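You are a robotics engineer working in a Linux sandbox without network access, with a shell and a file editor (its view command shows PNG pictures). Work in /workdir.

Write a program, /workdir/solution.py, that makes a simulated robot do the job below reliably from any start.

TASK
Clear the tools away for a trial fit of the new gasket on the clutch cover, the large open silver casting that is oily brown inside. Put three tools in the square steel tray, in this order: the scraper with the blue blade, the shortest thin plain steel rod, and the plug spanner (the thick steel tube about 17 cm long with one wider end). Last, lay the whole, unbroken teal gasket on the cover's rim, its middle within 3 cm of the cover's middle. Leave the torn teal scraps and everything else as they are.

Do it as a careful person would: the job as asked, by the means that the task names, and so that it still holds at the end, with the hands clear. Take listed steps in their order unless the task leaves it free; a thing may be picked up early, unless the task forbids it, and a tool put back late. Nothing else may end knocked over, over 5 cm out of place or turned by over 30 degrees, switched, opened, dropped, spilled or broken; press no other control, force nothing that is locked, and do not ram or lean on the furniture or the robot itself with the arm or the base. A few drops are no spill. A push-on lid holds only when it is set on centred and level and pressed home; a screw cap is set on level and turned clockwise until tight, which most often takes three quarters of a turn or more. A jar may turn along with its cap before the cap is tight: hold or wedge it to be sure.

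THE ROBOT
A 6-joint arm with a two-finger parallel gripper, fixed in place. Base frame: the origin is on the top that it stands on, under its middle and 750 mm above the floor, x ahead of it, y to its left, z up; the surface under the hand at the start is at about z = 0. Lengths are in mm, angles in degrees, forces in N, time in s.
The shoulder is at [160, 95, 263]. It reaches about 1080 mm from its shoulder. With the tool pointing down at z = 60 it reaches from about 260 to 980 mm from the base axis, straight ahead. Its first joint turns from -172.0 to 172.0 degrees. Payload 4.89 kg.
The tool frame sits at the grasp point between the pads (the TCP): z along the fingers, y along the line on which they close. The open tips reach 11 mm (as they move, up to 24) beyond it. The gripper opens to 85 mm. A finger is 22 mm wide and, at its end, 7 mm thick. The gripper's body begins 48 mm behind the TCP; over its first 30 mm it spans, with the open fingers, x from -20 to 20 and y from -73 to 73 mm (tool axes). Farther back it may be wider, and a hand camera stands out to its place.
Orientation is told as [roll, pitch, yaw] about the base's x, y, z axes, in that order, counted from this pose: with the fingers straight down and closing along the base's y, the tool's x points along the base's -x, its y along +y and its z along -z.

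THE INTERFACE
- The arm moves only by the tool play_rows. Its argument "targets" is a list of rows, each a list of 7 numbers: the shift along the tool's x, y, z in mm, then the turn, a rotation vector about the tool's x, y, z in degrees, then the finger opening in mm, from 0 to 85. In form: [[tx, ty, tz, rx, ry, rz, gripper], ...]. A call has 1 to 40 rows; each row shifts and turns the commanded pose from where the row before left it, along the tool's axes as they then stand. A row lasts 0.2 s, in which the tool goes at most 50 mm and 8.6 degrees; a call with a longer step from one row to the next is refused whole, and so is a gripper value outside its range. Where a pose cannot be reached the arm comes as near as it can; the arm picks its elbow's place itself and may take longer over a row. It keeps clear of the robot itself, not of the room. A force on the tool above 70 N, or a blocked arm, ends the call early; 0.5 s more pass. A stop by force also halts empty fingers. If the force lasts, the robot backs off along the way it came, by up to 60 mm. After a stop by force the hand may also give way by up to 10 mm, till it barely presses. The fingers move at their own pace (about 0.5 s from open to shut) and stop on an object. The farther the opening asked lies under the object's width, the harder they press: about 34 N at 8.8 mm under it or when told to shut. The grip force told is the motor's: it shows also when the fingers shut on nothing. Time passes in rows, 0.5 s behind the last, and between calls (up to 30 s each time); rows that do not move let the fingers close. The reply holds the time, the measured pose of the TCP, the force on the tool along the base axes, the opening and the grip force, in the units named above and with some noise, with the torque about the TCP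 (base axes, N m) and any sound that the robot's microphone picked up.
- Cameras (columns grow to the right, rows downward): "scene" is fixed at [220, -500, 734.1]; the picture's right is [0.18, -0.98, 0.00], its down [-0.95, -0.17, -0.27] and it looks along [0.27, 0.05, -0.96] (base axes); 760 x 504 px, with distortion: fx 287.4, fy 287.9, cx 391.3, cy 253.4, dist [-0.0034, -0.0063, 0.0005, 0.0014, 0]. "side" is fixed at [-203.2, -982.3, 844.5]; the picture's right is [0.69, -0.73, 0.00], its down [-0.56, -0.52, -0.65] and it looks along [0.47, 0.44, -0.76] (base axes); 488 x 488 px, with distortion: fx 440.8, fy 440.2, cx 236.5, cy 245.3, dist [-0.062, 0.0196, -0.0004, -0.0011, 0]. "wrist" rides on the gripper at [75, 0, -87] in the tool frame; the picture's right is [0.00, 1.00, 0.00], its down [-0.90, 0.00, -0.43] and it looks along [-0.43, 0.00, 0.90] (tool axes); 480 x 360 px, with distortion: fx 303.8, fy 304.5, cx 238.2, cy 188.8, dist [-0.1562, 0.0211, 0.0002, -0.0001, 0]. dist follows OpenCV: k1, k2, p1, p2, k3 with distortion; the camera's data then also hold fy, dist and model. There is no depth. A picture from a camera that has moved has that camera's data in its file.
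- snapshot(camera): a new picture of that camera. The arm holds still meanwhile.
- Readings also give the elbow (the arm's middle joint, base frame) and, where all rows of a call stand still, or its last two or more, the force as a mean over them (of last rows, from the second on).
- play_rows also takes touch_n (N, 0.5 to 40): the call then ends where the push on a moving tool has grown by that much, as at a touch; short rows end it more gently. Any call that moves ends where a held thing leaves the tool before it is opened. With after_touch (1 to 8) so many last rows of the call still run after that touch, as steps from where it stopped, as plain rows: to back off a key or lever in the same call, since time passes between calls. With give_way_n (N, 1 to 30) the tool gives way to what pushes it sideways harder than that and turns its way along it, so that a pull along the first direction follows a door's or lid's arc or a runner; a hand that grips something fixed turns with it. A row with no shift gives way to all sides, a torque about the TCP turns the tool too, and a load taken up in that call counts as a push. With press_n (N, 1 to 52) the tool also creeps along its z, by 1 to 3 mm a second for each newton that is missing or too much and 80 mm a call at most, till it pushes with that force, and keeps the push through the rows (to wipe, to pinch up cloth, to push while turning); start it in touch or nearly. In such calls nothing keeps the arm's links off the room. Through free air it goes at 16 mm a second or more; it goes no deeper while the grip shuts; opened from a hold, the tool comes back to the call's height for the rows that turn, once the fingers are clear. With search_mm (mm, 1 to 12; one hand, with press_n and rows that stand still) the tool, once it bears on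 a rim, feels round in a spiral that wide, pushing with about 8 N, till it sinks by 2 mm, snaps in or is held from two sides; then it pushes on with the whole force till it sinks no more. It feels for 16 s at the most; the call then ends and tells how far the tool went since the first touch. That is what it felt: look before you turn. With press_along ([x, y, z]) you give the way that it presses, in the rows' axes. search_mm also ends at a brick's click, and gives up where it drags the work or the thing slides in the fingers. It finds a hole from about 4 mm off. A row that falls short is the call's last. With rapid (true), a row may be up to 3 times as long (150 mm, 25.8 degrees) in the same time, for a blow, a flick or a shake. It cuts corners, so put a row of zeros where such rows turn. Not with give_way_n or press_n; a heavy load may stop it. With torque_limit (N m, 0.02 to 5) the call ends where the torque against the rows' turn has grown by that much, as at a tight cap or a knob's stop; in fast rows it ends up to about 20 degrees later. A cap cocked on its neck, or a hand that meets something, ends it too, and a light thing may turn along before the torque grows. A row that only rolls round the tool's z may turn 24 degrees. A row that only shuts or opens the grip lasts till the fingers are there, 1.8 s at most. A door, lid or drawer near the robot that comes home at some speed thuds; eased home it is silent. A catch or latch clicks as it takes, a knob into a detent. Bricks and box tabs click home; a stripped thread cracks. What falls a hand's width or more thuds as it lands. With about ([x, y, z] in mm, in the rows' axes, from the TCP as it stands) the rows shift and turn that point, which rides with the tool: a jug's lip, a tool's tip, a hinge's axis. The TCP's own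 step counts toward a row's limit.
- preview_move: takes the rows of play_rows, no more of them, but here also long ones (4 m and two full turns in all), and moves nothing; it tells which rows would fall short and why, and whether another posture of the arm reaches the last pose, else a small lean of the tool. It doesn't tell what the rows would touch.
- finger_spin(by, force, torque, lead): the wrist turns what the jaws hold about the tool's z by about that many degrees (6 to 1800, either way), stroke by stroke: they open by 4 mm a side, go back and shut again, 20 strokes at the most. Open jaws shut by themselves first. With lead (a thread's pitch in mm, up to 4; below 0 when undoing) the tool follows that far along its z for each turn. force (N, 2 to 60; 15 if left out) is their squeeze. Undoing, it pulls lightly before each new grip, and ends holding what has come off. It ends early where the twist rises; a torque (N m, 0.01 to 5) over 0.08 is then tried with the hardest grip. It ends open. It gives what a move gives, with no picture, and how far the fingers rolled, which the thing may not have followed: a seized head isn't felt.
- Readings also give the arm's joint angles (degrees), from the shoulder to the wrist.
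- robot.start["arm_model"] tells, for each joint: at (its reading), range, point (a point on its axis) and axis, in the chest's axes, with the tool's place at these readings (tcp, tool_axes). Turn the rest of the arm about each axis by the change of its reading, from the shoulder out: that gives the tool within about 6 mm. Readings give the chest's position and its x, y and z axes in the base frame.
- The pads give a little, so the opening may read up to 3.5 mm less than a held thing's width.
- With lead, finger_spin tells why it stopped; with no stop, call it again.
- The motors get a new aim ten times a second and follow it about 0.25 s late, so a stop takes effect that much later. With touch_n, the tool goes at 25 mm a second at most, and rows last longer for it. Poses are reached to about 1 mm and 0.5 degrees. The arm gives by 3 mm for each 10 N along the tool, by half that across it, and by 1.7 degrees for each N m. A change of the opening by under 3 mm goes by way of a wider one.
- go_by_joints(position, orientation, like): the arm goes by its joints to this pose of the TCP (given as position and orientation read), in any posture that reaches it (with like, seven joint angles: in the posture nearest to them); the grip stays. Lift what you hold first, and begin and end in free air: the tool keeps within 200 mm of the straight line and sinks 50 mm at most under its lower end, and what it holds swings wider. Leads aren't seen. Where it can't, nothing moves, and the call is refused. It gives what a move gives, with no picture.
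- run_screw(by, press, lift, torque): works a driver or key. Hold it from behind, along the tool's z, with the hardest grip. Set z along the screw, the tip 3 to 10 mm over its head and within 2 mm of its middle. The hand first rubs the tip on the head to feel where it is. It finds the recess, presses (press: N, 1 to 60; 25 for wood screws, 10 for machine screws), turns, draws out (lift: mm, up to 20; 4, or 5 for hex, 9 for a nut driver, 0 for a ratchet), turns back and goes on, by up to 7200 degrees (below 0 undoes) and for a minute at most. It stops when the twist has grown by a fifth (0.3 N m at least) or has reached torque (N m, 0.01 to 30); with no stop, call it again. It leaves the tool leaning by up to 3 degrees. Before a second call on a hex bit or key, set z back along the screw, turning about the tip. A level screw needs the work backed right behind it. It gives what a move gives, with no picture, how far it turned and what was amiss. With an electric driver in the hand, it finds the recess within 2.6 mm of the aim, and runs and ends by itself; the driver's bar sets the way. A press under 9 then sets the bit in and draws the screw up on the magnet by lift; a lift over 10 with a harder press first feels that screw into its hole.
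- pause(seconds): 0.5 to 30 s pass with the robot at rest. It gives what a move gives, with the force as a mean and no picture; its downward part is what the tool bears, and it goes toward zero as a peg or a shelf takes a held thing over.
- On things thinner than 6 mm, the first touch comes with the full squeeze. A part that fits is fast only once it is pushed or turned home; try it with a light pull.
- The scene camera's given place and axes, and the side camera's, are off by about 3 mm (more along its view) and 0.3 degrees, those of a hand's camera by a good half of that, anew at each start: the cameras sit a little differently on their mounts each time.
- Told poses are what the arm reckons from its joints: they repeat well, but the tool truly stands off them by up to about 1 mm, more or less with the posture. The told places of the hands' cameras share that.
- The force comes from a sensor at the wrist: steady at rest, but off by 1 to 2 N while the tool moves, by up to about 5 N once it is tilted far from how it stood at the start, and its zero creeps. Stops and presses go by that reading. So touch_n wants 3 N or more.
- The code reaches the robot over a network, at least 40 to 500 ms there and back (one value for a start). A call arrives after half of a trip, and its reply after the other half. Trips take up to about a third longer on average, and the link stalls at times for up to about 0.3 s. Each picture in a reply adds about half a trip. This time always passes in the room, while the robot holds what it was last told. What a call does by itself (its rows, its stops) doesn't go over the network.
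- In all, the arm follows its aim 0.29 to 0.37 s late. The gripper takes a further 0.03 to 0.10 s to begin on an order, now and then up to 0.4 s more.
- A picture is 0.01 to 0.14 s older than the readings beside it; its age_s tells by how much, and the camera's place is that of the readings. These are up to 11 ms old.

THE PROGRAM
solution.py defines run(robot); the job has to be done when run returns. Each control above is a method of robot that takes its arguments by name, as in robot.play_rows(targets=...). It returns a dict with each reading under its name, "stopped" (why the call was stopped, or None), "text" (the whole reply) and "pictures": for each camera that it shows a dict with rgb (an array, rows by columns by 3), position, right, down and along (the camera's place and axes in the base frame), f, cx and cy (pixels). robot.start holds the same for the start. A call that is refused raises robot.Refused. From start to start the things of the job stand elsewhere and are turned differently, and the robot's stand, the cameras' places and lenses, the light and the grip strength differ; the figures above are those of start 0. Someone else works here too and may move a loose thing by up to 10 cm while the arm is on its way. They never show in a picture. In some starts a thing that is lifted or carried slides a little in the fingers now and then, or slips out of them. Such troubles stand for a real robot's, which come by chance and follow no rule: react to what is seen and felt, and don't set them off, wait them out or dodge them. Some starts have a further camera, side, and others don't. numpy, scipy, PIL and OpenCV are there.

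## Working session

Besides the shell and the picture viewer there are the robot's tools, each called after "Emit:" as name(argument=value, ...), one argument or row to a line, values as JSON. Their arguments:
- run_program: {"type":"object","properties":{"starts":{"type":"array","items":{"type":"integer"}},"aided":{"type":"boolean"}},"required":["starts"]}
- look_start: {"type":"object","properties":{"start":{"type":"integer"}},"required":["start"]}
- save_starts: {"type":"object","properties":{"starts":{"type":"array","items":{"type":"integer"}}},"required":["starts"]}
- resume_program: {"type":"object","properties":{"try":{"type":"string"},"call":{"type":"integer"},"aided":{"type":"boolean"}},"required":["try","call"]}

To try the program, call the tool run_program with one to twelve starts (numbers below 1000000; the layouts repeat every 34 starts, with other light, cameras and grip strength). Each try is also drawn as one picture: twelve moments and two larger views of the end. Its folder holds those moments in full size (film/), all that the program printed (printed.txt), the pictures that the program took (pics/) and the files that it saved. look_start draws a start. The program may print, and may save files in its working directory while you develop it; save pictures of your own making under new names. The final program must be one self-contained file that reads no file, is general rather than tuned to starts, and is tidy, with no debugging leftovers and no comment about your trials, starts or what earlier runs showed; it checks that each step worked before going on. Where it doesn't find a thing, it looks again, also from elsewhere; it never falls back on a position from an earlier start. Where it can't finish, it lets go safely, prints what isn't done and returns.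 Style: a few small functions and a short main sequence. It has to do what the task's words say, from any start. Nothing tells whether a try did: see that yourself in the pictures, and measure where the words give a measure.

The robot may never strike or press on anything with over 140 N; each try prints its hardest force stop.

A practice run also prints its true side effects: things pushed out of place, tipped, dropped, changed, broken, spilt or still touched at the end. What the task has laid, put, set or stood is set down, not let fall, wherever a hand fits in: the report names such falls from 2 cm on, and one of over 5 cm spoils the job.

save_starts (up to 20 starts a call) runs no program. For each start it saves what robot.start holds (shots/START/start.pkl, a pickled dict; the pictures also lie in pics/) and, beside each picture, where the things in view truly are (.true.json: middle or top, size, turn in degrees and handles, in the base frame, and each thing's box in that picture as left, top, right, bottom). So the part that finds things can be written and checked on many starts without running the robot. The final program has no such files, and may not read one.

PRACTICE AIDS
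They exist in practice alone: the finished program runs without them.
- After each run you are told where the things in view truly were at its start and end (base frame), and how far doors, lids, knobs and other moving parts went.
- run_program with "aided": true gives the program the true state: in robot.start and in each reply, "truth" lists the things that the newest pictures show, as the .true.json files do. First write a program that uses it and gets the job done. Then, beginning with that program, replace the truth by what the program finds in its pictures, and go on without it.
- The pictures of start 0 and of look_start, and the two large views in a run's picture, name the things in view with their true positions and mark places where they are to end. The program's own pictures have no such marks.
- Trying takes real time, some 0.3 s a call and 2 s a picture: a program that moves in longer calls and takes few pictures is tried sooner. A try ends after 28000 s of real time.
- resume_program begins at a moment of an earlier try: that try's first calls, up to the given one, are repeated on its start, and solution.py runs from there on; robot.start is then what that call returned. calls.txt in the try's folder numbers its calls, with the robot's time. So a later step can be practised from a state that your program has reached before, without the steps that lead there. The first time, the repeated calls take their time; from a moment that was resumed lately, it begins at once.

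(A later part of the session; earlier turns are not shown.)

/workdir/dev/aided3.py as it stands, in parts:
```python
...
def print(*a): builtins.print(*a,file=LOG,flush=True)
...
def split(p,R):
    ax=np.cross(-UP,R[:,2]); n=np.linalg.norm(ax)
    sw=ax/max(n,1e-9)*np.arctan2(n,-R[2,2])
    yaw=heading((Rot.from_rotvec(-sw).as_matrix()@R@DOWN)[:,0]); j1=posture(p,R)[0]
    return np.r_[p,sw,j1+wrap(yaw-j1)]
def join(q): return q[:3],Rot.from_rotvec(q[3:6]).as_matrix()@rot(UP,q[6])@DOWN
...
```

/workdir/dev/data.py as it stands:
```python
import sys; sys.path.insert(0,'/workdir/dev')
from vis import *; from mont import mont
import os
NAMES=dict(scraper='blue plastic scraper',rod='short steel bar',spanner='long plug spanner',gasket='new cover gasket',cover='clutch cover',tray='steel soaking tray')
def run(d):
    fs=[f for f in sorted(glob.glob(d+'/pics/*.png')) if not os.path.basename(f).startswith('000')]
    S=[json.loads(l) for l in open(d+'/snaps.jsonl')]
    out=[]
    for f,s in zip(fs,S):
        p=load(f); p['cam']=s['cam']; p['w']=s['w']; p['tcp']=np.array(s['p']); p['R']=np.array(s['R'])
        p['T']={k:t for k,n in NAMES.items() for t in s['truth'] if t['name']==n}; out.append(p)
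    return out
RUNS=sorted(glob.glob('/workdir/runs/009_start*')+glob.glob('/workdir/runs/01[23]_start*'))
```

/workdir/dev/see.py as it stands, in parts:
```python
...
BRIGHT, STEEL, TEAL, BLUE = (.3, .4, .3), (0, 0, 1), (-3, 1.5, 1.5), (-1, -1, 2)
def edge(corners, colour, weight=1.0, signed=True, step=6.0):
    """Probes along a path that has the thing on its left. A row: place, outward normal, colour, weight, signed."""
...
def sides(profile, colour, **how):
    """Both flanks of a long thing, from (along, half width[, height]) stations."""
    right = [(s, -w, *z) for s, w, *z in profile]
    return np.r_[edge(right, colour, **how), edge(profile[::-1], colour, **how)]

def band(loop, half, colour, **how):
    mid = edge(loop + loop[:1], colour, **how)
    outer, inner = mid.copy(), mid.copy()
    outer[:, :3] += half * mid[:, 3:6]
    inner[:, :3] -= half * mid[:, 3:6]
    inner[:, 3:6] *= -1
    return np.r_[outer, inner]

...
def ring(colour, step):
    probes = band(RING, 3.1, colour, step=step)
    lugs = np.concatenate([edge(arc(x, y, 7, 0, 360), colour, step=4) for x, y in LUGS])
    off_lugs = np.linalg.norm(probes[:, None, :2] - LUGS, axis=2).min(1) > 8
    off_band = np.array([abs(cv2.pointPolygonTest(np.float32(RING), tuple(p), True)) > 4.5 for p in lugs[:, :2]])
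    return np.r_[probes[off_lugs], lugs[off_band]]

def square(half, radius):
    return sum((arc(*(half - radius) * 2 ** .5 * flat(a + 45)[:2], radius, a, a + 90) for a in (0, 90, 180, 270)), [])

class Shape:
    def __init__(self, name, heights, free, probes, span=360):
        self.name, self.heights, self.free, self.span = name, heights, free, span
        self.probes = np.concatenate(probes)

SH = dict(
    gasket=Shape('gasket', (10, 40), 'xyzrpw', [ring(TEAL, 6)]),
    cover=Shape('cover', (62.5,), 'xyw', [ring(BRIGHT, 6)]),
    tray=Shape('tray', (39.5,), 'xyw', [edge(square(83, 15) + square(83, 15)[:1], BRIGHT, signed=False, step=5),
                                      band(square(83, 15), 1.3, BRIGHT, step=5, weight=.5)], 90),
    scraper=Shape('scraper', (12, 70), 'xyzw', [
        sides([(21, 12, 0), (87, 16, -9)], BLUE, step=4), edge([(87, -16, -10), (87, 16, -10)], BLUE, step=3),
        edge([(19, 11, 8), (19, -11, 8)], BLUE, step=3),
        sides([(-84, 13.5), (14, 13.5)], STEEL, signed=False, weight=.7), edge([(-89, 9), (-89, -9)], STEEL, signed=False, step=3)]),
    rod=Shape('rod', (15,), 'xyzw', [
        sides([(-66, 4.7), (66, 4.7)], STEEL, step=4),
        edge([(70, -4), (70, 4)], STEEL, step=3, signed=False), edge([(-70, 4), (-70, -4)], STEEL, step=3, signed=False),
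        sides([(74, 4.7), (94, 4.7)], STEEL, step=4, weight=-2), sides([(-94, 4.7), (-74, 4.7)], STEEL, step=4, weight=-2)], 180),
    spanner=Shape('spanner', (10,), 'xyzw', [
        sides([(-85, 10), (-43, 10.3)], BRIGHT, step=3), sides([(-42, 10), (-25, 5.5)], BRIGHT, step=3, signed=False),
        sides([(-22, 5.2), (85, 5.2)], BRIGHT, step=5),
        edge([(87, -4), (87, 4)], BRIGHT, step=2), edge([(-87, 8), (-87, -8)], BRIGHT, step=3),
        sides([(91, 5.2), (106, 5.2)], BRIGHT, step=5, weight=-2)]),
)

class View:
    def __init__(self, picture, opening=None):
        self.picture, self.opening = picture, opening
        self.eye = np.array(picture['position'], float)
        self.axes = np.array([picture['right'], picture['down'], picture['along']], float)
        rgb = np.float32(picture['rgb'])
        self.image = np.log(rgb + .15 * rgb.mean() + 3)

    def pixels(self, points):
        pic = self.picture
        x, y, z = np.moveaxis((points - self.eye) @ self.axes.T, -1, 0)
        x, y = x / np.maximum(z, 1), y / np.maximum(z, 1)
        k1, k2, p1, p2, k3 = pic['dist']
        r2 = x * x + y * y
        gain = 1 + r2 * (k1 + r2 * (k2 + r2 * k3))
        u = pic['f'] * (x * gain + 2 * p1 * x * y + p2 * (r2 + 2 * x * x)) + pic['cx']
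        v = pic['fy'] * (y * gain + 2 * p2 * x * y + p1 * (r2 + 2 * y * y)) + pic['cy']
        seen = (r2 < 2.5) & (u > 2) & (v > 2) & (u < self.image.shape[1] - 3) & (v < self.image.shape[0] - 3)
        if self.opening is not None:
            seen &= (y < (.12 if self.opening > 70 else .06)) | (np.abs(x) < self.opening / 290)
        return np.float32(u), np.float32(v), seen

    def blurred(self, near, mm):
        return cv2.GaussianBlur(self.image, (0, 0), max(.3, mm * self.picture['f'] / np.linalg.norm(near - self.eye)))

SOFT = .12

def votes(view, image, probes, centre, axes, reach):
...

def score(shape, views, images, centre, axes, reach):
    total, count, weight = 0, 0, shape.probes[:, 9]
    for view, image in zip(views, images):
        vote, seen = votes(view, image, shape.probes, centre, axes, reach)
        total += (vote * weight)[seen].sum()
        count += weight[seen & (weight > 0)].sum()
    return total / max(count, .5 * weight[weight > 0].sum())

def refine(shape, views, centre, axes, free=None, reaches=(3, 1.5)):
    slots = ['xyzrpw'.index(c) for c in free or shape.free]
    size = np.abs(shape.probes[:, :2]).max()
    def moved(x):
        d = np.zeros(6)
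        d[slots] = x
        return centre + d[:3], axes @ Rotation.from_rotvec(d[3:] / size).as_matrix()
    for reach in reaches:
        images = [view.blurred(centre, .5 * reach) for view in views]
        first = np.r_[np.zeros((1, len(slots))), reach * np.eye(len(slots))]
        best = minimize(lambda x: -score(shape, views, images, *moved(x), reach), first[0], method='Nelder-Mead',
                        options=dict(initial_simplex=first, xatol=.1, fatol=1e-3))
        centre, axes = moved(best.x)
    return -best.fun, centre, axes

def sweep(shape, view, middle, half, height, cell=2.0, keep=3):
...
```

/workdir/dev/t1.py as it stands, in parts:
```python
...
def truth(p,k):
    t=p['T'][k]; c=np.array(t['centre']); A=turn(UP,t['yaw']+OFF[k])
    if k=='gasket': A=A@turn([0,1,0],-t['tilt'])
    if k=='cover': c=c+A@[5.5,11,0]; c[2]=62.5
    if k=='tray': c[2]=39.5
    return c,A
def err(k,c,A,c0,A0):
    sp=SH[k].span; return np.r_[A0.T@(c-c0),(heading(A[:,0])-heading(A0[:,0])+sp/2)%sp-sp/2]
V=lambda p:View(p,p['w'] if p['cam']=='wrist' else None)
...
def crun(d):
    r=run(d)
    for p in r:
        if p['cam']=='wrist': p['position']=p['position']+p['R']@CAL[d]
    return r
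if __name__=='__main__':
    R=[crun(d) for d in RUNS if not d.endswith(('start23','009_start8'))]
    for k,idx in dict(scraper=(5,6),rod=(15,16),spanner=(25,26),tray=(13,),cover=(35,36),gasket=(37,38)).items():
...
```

```bash
cd /workdir/dev; python3 - <<'E'
s=open('see.py').read()
a=s.index("    rod=Shape("); b=s.index("    spanner=Shape(")
s=s[:a]+"""    rod=Shape('rod', (15,), 'xyzw', [
        sides([(-64, 4.7), (64, 4.7)], STEEL, step=4, signed=False),
        edge([(67, -3), (67, 3)], STEEL, step=2, signed=False), edge([(-67, 3), (-67, -3)], STEEL, step=2, signed=False),
        sides([(72, 4.7), (92, 4.7)], STEEL, step=4, weight=-2, signed=False), sides([(-92, 4.7), (-72, 4.7)], STEEL, step=4, weight=-2, signed=False)], 180),
"""+s[b:]
open('see.py','w').write(s)
E
cat > t5.py <<'E'
from t1 import *
from multiprocessing import Pool
cv2.setNumThreads(1)
def one(d):
    r=crun(d); out={}
    for k in sys.argv[1:]:
        sh=SH[k]; c0,A0=truth(r[0],k); T=[0];F=[(0,0,0)]
        for p in r[:4]:
            v=V(p); mid=v.eye-v.axes[2]*v.eye[2]/v.axes[2,2]
            for h in sh.heights:
                for s0,c,A in sweep(sh,v,mid,380,h):
                    s,c,A=refine(sh,[v],c,A,'xyw' if k!='gasket' else None)
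                    e=err(k,c,A,c0,A0)
                    if np.hypot(*e[:2])<25 and abs(e[3])<12: T.append(s)
                    elif np.hypot(*e[:2])>=25: F.append((round(s,2),*(c[:2]-r[0]['T']['cover']['centre'][:2]).round()))
        out[k]=(round(max(T),2),max(F))
    return d,out
if __name__=='__main__':
    t0=time.time()
    for d,o in Pool(2).map(one,RUNS[12:]): print(d[-7:],' | '.join('%s %.2f F %.2f (%d,%d)'%(k,t,*f) for k,(t,f) in o.items()))
    print(time.time()-t0)
E
python3 t5.py scraper rod spanner tray cover gasket
```

```text
start15 scraper 0.76 F 0.62 (44,-117) | rod 0.95 F 0.94 (122,-343) | spanner 0.97 F 0.77 (-344,-322) | tray 0.63 F 0.37 (-204,-650) | cover 0.93 F 0.43 (-357,-305) | gasket 0.96 F 0.60 (29,13)
start17 scraper 0.79 F 0.59 (-9,-44) | rod 0.93 F 0.86 (120,-346) | spanner 0.97 F 0.90 (89,-346) | tray 0.45 F 0.29 (32,28) | cover 0.92 F 0.36 (-359,-304) | gasket 0.95 F 0.62 (23,5)
start18 scraper 0.76 F 0.60 (-8,-44) | rod 0.83 F 0.83 (119,-348) | spanner 0.98 F 0.90 (88,-347) | tray 0.41 F 0.28 (32,26) | cover 0.92 F 0.40 (-361,-305) | gasket 0.96 F 0.63 (22,5)
start19 scraper 0.77 F 0.59 (-15,-65) | rod 0.93 F 0.92 (122,-347) | spanner 0.96 F 0.86 (91,-347) | tray 0.51 F 0.33 (-197,-653) | cover 0.93 F 0.38 (-358,-305) | gasket 0.96 F 0.62 (27,5)
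start20 scraper 0.78 F 0.62 (-19,-64) | rod 0.93 F 0.93 (124,-349) | spanner 0.96 F 0.88 (91,-349) | tray 0.56 F 0.38 (-206,-636) | cover 0.92 F 0.40 (-359,-306) | gasket 0.96 F 0.65 (21,4)
start21 scraper 0.79 F 0.62 (-8,-44) | rod 1.00 F 0.96 (122,-348) | spanner 0.96 F 0.80 (9,-446) | tray 0.56 F 0.28 (28,23) | cover 0.93 F 0.38 (-359,-306) | gasket 0.95 F 0.62 (23,4)
start22 scraper 0.92 F 0.57 (18,7) | rod 0.86 F 0.93 (120,-349) | spanner 0.97 F 0.82 (6,-445) | tray 0.57 F 0.33 (195,-314) | cover 0.93 F 0.38 (-372,-311) | gasket 0.96 F 0.50 (23,7)
start24 scraper 0.76 F 0.59 (-15,-66) | rod 0.77 F 0.89 (-54,-817) | spanner 0.97 F 0.91 (90,-345) | tray 0.44 F 0.29 (33,26) | cover 0.93 F 0.40 (-358,-305) | gasket 0.95 F 0.66 (26,6)
start25 scraper 0.80 F 0.65 (-6,-45) | rod 0.93 F 0.95 (122,-347) | spanner 0.98 F 0.80 (92,-345) | tray 0.60 F 0.34 (-173,-684) | cover 0.93 F 0.39 (-358,-305) | gasket 0.95 F 0.66 (25,5)
start26 scraper 0.77 F 0.63 (-7,-43) | rod 0.91 F 0.90 (121,-346) | spanner 0.98 F 0.85 (90,-345) | tray 0.51 F 0.35 (-222,-688) | cover 0.93 F 0.39 (-358,-305) | gasket 0.95 F 0.62 (26,6)
start27 scraper 0.80 F 0.60 (-26,-70) | rod 0.99 F 0.94 (77,-354) | spanner 0.99 F 0.75 (86,-343) | tray 0.53 F 0.36 (-168,-723) | cover 0.92 F 0.47 (-361,-302) | gasket 0.95 F 0.61 (22,13)
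start28 scraper 0.77 F 0.62 (-8,-43) | rod 0.97 F 0.93 (121,-346) | spanner 0.98 F 0.88 (91,-345) | tray 0.44 F 0.31 (-124,-698) | cover 0.93 F 0.38 (-359,-305) | gasket 0.96 F 0.62 (24,6)
start29 scraper 0.79 F 0.65 (-4,-77) | rod 0.77 F 0.94 (122,-347) | spanner 0.97 F 0.83 (91,-347) | tray 0.44 F 0.35 (-197,-772) | cover 0.93 F 0.38 (-360,-306) | gasket 0.96 F 0.67 (26,5)
75.63958740234375
```

```bash
cd /workdir/dev; python3 - <<'E'
s=open('see.py').read()
a=s.index("class Shape:"); b=s.index("class View:")
s=s[:a]+'''class Shape:
    def __init__(self, name, heights, free, outline, absent=(), span=360):
        self.name, self.heights, self.free, self.span = name, heights, free, span
        parts = [np.concatenate(outline), *absent]
        self.probes = np.concatenate(parts)
        self.part = np.repeat(np.arange(len(parts)), [len(p) for p in parts])

def bar(first, last, half, **how):
    return sides([(first, half), (last, half)], STEEL, step=4, signed=False, **how)

def end(at, half, colour=STEEL):
    return edge([(at, -half), (at, half)], colour, step=2, signed=False)

SH = dict(
    gasket=Shape('gasket', (10, 40), 'xyzrpw', [ring(TEAL, 6)]),
    cover=Shape('cover', (62.5,), 'xyw', [ring(BRIGHT, 6)]),
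    tray=Shape('tray', (39.5,), 'xyw', [edge(square(83, 15) + square(83, 15)[:1], BRIGHT, signed=False, step=5),
                                      band(square(83, 15), 1.3, BRIGHT, step=5, weight=.25)], span=90),
    scraper=Shape('scraper', (12, 70), 'xyzw', [
        sides([(21, 12, 0), (87, 16, -9)], BLUE, step=3), edge([(87, -16, -10), (87, 16, -10)], BLUE, step=2),
        edge([(19, 11, 8), (19, -11, 8)], BLUE, step=2), bar(-84, 14, 13.5, weight=.6), end(-89, 9)]),
    rod=Shape('rod', (15,), 'xyzw', [bar(-64, 64, 4.7), end(67, 3), end(-67, 3)],
        [bar(k * 72, k * 96, half, weight=-.5) for k in (1, -1) for half in (4.7, 10)], 180),
    spanner=Shape('spanner', (10,), 'xyzw', [bar(-85, -43, 10.2, weight=1.5), sides([(-42, 10), (-25, 5.5)], STEEL, step=2, signed=False),
        bar(-22, 85, 5.2), end(87, 4), end(-87, 8), sides([(-85, 10.2), (-43, 10.2), (-25, 5.2), (85, 5.2)], BRIGHT, step=4, weight=.5)],
        [bar(92, 116, 5.2, weight=-1), bar(-116, -92, 5.2, weight=-1)]),
)

'''+s[b:]
a=s.index("def score("); b=s.index("def refine(")
s=s[:a]+'''def score(shape, views, images, centre, axes, reach):
    total, count, weight = 0, 0, np.abs(shape.probes[:, 9])
    for view, image in zip(views, images):
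        vote, seen = votes(view, image, shape.probes, centre, axes, reach)
        total = total + np.bincount(shape.part, vote * weight * seen)
        count = count + np.bincount(shape.part, weight * seen)
    mean = total / np.maximum(count, .5 * np.bincount(shape.part, weight))
    return mean[0] - .6 * mean[1:].max(initial=0)

'''+s[b:]
s=s.replace("SOFT = .12","import os\nSOFT = float(os.environ.get('SOFT',.08))")
open('see.py','w').write(s)
s=open('t5.py').read()
s=s.replace("elif np.hypot(*e[:2])>=25:","elif np.hypot(*e[:2])>=dict(scraper=70,tray=60).get(k,25):")
open('t5.py','w').write(s)
E
for s in .06 .1; do echo SOFT $s; SOFT=$s python3 t5.py scraper rod spanner tray; SOFT=$s python3 t1.py; done
```

```text
SOFT .06
start15 scraper 0.85 F 0.62 (21,6) | rod 0.78 F 0.83 (-131,-718) | spanner 0.85 F 0.80 (-69,-401) | tray 0.74 F 0.36 (15,33)
start17 scraper 0.87 F 0.62 (74,-37) | rod 0.74 F 0.70 (-56,-89) | spanner 0.81 F 0.61 (8,-453) | tray 0.62 F 0.36 (30,27)
start18 scraper 0.87 F 0.58 (35,-127) | rod 0.77 F 0.77 (-126,-793) | spanner 0.81 F 0.71 (88,-348) | tray 0.59 F 0.38 (32,25)
start19 scraper 0.87 F 0.57 (33,-120) | rod 0.73 F 0.78 (-128,-724) | spanner 0.83 F 0.64 (-324,-338) | tray 0.65 F 0.37 (31,29)
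start20 scraper 0.86 F 0.58 (38,-120) | rod 0.80 F 0.73 (-136,-682) | spanner 0.89 F 0.58 (-324,-341) | tray 0.70 F 0.36 (30,19)
start21 scraper 0.87 F 0.59 (31,-121) | rod 0.81 F 0.82 (194,-183) | spanner 0.81 F 0.66 (-324,-339) | tray 0.70 F 0.36 (-5,-17)
start22 scraper 0.96 F 0.62 (18,6) | rod 0.75 F 0.90 (-90,-394) | spanner 0.77 F 0.70 (-34,-426) | tray 0.71 F 0.36 (28,21)
start24 scraper 0.84 F 0.60 (64,-146) | rod 0.70 F 0.83 (-56,-819) | spanner 0.80 F 0.73 (-154,-726) | tray 0.61 F 0.35 (33,18)
start25 scraper 0.89 F 0.61 (35,-124) | rod 0.72 F 0.79 (-127,-748) | spanner 0.88 F 0.62 (-324,-338) | tray 0.69 F 0.34 (31,27)
start26 scraper 0.86 F 0.60 (33,-123) | rod 0.76 F 0.71 (-185,103) | spanner 0.78 F 0.57 (33,13) | tray 0.63 F 0.36 (29,29)
start27 scraper 0.87 F 0.64 (33,-121) | rod 0.64 F 0.82 (67,-362) | spanner 0.84 F 0.80 (-73,-402) | tray 0.66 F 0.33 (67,1)
start28 scraper 0.86 F 0.58 (37,-119) | rod 0.75 F 0.69 (-185,102) | spanner 0.79 F 0.77 (90,-346) | tray 0.54 F 0.36 (28,21)
start29 scraper 0.86 F 0.60 (33,-121) | rod 0.77 F 0.71 (122,-347) | spanner 0.86 F 0.59 (91,-346) | tray 0.57 F 0.37 (34,26)
48.536465644836426
scraper 0.05s mean [ 0.84  1.26 -0.81  1.58  0.03] sd [0.01 0.7  0.63 0.82 0.29] min [ 0.82 -0.12 -2.52  0.03 -0.53] max [0.86 2.65 0.53 3.49 0.79]
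rod 0.04s mean [ 0.74  2.1   0.04  0.76 -0.23] sd [0.02 1.08 0.71 0.75 0.15] min [ 0.7  -0.71 -1.32 -0.86 -0.52] max [0.81 4.65 1.92 2.08 0.02]
spanner 0.06s mean [ 0.74  0.01 -2.07  2.04  0.8 ] sd [0.04 1.58 0.78 1.   0.23] min [ 0.67 -5.48 -3.58  0.39  0.3 ] max [ 0.83  1.52 -0.87  4.33  1.21]
tray 0.02s mean [0.7  0.02 0.23 0.   0.16] sd [0.05 1.16 1.49 0.   0.41] min [ 0.59 -2.73 -3.74  0.   -0.79] max [0.79 1.85 3.17 0.   0.95]
cover 0.04s mean [ 0.94 -1.47  0.9   0.    0.12] sd [0.02 1.06 0.87 0.   0.21] min [ 0.9  -3.68 -0.62  0.   -0.42] max [0.97 1.12 3.32 0.   0.4 ]
gasket 0.09s mean [ 0.98 -0.36  0.13  0.18  0.  ] sd [0.   0.79 0.79 0.6  0.14] min [ 0.98 -1.91 -1.42 -0.78 -0.33] max [0.98 1.17 2.13 1.56 0.26]
SOFT .1
start15 scraper 0.79 F 0.57 (34,-119) | rod 0.71 F 0.75 (-131,-719) | spanner 0.77 F 0.76 (-67,-402) | tray 0.69 F 0.34 (2,52)
start17 scraper 0.81 F 0.59 (155,32) | rod 0.72 F 0.72 (-56,-87) | spanner 0.76 F 0.62 (91,-343) | tray 0.55 F 0.33 (-6,-16)
start18 scraper 0.81 F 0.57 (29,-122) | rod 0.75 F 0.67 (-57,-90) | spanner 0.75 F 0.72 (88,-347) | tray 0.52 F 0.35 (32,25)
start19 scraper 0.82 F 0.54 (32,-121) | rod 0.70 F 0.65 (-127,-724) | spanner 0.85 F 0.59 (92,-346) | tray 0.62 F 0.35 (29,23)
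start20 scraper 0.80 F 0.55 (33,-124) | rod 0.79 F 0.71 (-53,-89) | spanner 0.81 F 0.54 (-68,-409) | tray 0.67 F 0.33 (30,19)
start21 scraper 0.81 F 0.53 (35,-119) | rod 0.80 F 0.79 (194,-184) | spanner 0.79 F 0.63 (91,-347) | tray 0.67 F 0.36 (28,22)
start22 scraper 0.93 F 0.58 (18,7) | rod 0.72 F 0.86 (-90,-395) | spanner 0.79 F 0.67 (-34,-426) | tray 0.66 F 0.34 (0,55)
start24 scraper 0.79 F 0.57 (31,-121) | rod 0.66 F 0.76 (-57,-820) | spanner 0.74 F 0.61 (-155,-726) | tray 0.57 F 0.32 (33,27)
start25 scraper 0.83 F 0.58 (33,-121) | rod 0.76 F 0.70 (121,-347) | spanner 0.85 F 0.58 (128,-94) | tray 0.68 F 0.35 (31,27)
start26 scraper 0.80 F 0.58 (31,-120) | rod 0.74 F 0.61 (-58,-86) | spanner 0.84 F 0.54 (34,13) | tray 0.58 F 0.34 (29,29)
start27 scraper 0.82 F 0.60 (33,-120) | rod 0.66 F 0.91 (77,-354) | spanner 0.73 F 0.74 (-72,-402) | tray 0.58 F 0.31 (21,17)
start28 scraper 0.80 F 0.57 (32,-119) | rod 0.78 F 0.64 (121,-346) | spanner 0.76 F 0.63 (91,-344) | tray 0.53 F 0.32 (28,21)
start29 scraper 0.81 F 0.59 (31,-123) | rod 0.74 F 0.70 (122,-347) | spanner 0.81 F 0.57 (91,-346) | tray 0.51 F 0.36 (32,28)
48.36222815513611
scraper 0.04s mean [ 0.81  0.96 -0.72  1.84 -0.03] sd [0.01 0.64 0.59 0.72 0.23] min [ 0.79 -0.07 -2.63  0.57 -0.46] max [0.83 2.52 0.1  3.22 0.62]
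rod 0.04s mean [ 0.73  1.94  0.06  0.84 -0.27] sd [0.02 0.98 0.69 0.67 0.2 ] min [ 0.69 -0.68 -1.3  -0.13 -0.68] max [ 0.79  4.6   1.89  2.21 -0.01]
spanner 0.06s mean [ 0.74 -0.4  -2.14  1.11  0.66] sd [0.02 1.4  0.87 1.33 0.21] min [ 0.69 -3.92 -4.31 -1.81  0.37] max [ 0.79  1.82 -0.95  4.1   1.19]
tray 0.02s mean [ 0.66 -0.05  0.27  0.    0.29] sd [0.05 1.21 1.32 0.   0.5 ] min [ 0.56 -2.76 -3.67  0.   -0.51] max [0.76 2.25 2.04 0.   1.5 ]
cover 0.04s mean [ 0.93 -1.47  0.88  0.    0.13] sd [0.02 1.06 0.87 0.   0.17] min [ 0.89 -3.63 -0.95  0.   -0.38] max [0.96 1.08 3.21 0.   0.39]
gasket 0.10s mean [ 0.97 -0.35  0.12  0.14  0.  ] sd [0.   0.75 0.82 0.58 0.13] min [ 0.96 -1.92 -1.44 -0.98 -0.35] max [0.97 1.15 2.07 1.45 0.23]
```

```bash
cd /workdir/dev; python3 - <<'E'
s=open('see.py').read()
s=s.replace("""    mean = total / np.maximum(count, .5 * np.bincount(shape.part, weight))
    return mean[0] - .6 * mean[1:].max(initial=0)
""","""    unseen = np.maximum(shape.whole * np.bincount(shape.part, weight) - count, 0)
    mean = (total + .6 * unseen * (np.arange(len(total)) > 0)) / (count + unseen)
    return mean[0] - .8 * mean[1:].max(initial=0)
""").replace("self.probes = np.concatenate(parts)","self.probes = np.concatenate(parts); self.whole=.9")
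s+='''

def match(shape, views, middle, half, heights=None, keep=3):
    found = []
    for height in heights or shape.heights:
        for _, centre, axes in sweep(shape, views[0], middle, half, height, keep=keep):
            if len(views) > 1 and 'z' in shape.free:
                ray = centre - views[0].eye
                images = [view.blurred(centre, 1.5) for view in views]
                centre = max((centre + ray * (z - height) / ray[2] for z in range(4, 100, 4)),
                             key=lambda c: score(shape, views, images, c, axes, 3))
            found.append(refine(shape, views, centre, axes, None if len(views) > 1 or shape.name=='gasket' else 'xyw'))
    return sorted(found, key=lambda fit: -fit[0])
'''
open('see.py','w').write(s)
E
cat > t6.py <<'E'
from t1 import *
from multiprocessing import Pool
cv2.setNumThreads(1)
def rod(ws,wu=1):
    return Shape('rod', (15,), 'xyzw', [bar(-64, 64, 4.7,weight=wu), end(67, 3), end(-67, 3),sides([(-64,4.7),(56,4.7)],STEEL,step=4,weight=ws)],
        [bar(k * 72, k * 96, half, weight=-.5) for k in (1, -1) for half in (4.7, 10)], 180)
PROF=[(-85, 10.2), (-43, 10.2), (-25, 5.2), (85, 5.2)]
def span(ws,wu,wk):
    return Shape('spanner', (10,), 'xyzw', [bar(-85, -43, 10.2, weight=wu*wk), bar(-22, 85, 5.2,weight=wu), end(87, 4), end(-87, 8),
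        sides(PROF[:3], BRIGHT, step=4, weight=ws*wk),sides(PROF[2:], BRIGHT, step=4, weight=ws)],
        [bar(92, 116, 5.2, weight=-1), bar(-116, -92, 5.2, weight=-1),bar(-116, -92, 10, weight=-1)])
VAR={'rod0':rod(0),'rod.6':rod(.6),'rod1.5':rod(1.5),'spanner1':span(1,.4,2),'spanner2':span(1,0,2),'spanner3':span(1,1,2)}
def one(d):
    r=crun(d); out={}
    for name,sh in VAR.items():
        k=sh.name; T=(0,np.zeros(4));F=[(0,0,0,0)]
        for idx in ((15,16),(25,26),(13,),(35,36)):
            c0,A0=truth(r[idx[0]],k); vs=[V(r[i]) for i in idx]; v=vs[0]; mid=v.eye-v.axes[2]*v.eye[2]/v.axes[2,2]
            for s,c,A in match(sh,vs,mid,200,keep=4):
                e=err(k,c,A,c0,A0)
                if np.hypot(*e[:2])<12 and abs(e[3])<8:
                    if s>T[0] and len(idx)>1: T=(s,e)
                else: F.append((round(s,2),idx[0],*(c[:2]-r[0]['T']['cover']['centre'][:2]).round()))
        out[name]=(T,max(F))
    return out
if __name__=='__main__':
    np.set_printoptions(precision=2,suppress=True,linewidth=200)
    O=Pool(2).map(one,[d for d in RUNS if not d.endswith(('start23','009_start8'))])
    for n in VAR:
        T=np.array([[o[n][0][0],*o[n][0][1]] for o in O]); F=sorted([o[n][1] for o in O])[::-1]
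        print(n,'true min %.2f mean %.2f'%(T[:,0].min(),T[:,0].mean()),'err',T[:,1:].mean(0),T[:,1:].std(0),'false',[tuple(map(float,f)) for f in F[:4]])
E
python3 t6.py
```

```text
rod0 true min 0.00 mean 0.64 err [-1.46 -0.14  2.07 -0.62] [2.56 0.61 1.36 0.82] false [(0.89, 13.0, -116.0, -855.0), (0.83, 13.0, -93.0, -904.0), (0.82, 13.0, -57.0, -821.0), (0.81, 13.0, -167.0, -738.0)]
rod.6 true min 0.64 mean 0.71 err [-2.75 -0.03  2.12 -0.87] [1.31 0.74 1.28 0.99] false [(0.87, 13.0, -48.0, -813.0), (0.79, 35.0, 100.0, -77.0), (0.79, 35.0, 96.0, -76.0), (0.78, 35.0, 95.0, -74.0)]
rod1.5 true min 0.00 mean 0.62 err [-3.78 -0.19  1.31 -1.37] [3.12 0.73 1.3  1.52] false [(0.9, 13.0, -48.0, -813.0), (0.83, 35.0, 100.0, -78.0), (0.83, 35.0, 97.0, -77.0), (0.83, 35.0, 95.0, -74.0)]
spanner1 true min 0.69 mean 0.77 err [ 0.42 -1.93  2.24  0.82] [1.35 0.84 1.   0.2 ] false [(0.69, 13.0, -84.0, -905.0), (0.64, 13.0, -114.0, -857.0), (0.63, 13.0, -122.0, -854.0), (0.61, 15.0, 188.0, 64.0)]
spanner2 true min 0.70 mean 0.77 err [-0.07 -1.93  2.68  0.93] [0.9  0.78 0.98 0.17] false [(0.75, 13.0, -84.0, -905.0), (0.69, 13.0, -114.0, -857.0), (0.68, 13.0, -121.0, -854.0), (0.65, 13.0, -48.0, -794.0)]
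spanner3 true min 0.69 mean 0.77 err [ 0.21 -1.86  1.67  0.76] [2.36 0.77 1.11 0.15] false [(0.6, 13.0, -114.0, -857.0), (0.58, 13.0, -49.0, -795.0), (0.58, 13.0, -119.0, -852.0), (0.57, 15.0, 184.0, 65.0)]
```

```bash
cd /workdir/dev; python3 - <<'E'
s=open('see.py').read()
s=s.replace("parts = [np.concatenate(outline), *absent]","parts = [np.concatenate(outline)] + [flank for pair in absent for flank in np.split(pair, 2)]")
s=s.replace("mean[1:].max(initial=0)","mean[1:].reshape(-1, 2).min(1).max(initial=0)").replace("mean[0] - .8 *","mean[0] - .9 *")
s=s.replace("""    for height in heights or shape.heights:
        for _, centre, axes in sweep(shape, views[0], middle, half, height, keep=keep):""","""    for view in views:
      for height in heights or shape.heights:
        for _, centre, axes in sweep(shape, view, middle, half, height, keep=keep):""").replace("ray = centre - views[0].eye","ray = centre - view.eye")
open('see.py','w').write(s)
s=open('t6.py').read()
s=s.replace("((15,16),(25,26),(13,),(35,36))","((15,16),(25,26),(5,6),(35,36),(13,2))").replace("else: F.append((round(s,2),idx[0],","elif c[2]<36: F.append((round(s,2),idx[0],round(c[2]),").replace("F=[(0,0,0,0)]","F=[(0,0,0,0,0)]").replace("if s>T[0] and len(idx)>1:","if s>T[0] and idx[0] in (15,25):")
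s=s.replace("'rod0':rod(0),","'rod.3':rod(.3),").replace("'rod1.5':rod(1.5)","'rod1':rod(1)").replace(",'spanner2':span(1,0,2)","")
open('t6.py','w').write(s)
E
time python3 t6.py
```

```text
rod.3 true min 0.70 mean 0.74 err [ 0.67  0.    1.21 -0.48] [1.93 0.78 1.07 0.54] false [(0.86, 25.0, 8.0, 123.0, -353.0), (0.82, 13.0, 17.0, -58.0, -818.0), (0.81, 13.0, 15.0, -249.0, -683.0), (0.8, 25.0, 8.0, 122.0, -353.0)]
rod.6 true min 0.70 mean 0.73 err [ 0.04 -0.01  1.03 -0.63] [3.3  0.76 1.06 0.8 ] false [(0.84, 13.0, 17.0, -57.0, -818.0), (0.83, 13.0, 15.0, -249.0, -683.0), (0.81, 25.0, 8.0, 122.0, -353.0), (0.78, 25.0, 12.0, 108.0, -361.0)]
rod1 true min 0.70 mean 0.74 err [-0.77  0.07  0.91 -0.72] [3.82 0.76 1.24 0.91] false [(0.86, 25.0, 13.0, 124.0, -351.0), (0.86, 13.0, 16.0, -56.0, -818.0), (0.85, 25.0, 10.0, 127.0, -351.0), (0.85, 25.0, 10.0, 78.0, -358.0)]
spanner1 true min 0.76 mean 0.86 err [-0.32 -2.34  1.69  0.11] [1.51 0.99 2.85 0.91] false [(0.67, 25.0, 12.0, 154.0, -325.0), (0.67, 25.0, 9.0, 88.0, -349.0), (0.66, 25.0, 19.0, 25.0, -449.0), (0.66, 25.0, 9.0, 85.0, -348.0)]
spanner3 true min 0.76 mean 0.87 err [-0.13 -2.25  1.61  0.2 ] [1.39 0.91 2.64 0.76] false [(0.7, 25.0, 11.0, 155.0, -327.0), (0.69, 25.0, 9.0, 88.0, -349.0), (0.67, 25.0, 29.0, 30.0, -441.0), (0.66, 25.0, 9.0, 118.0, -354.0)]
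real	3m19.039s
user	6m8.503s
sys	0m10.463s
```

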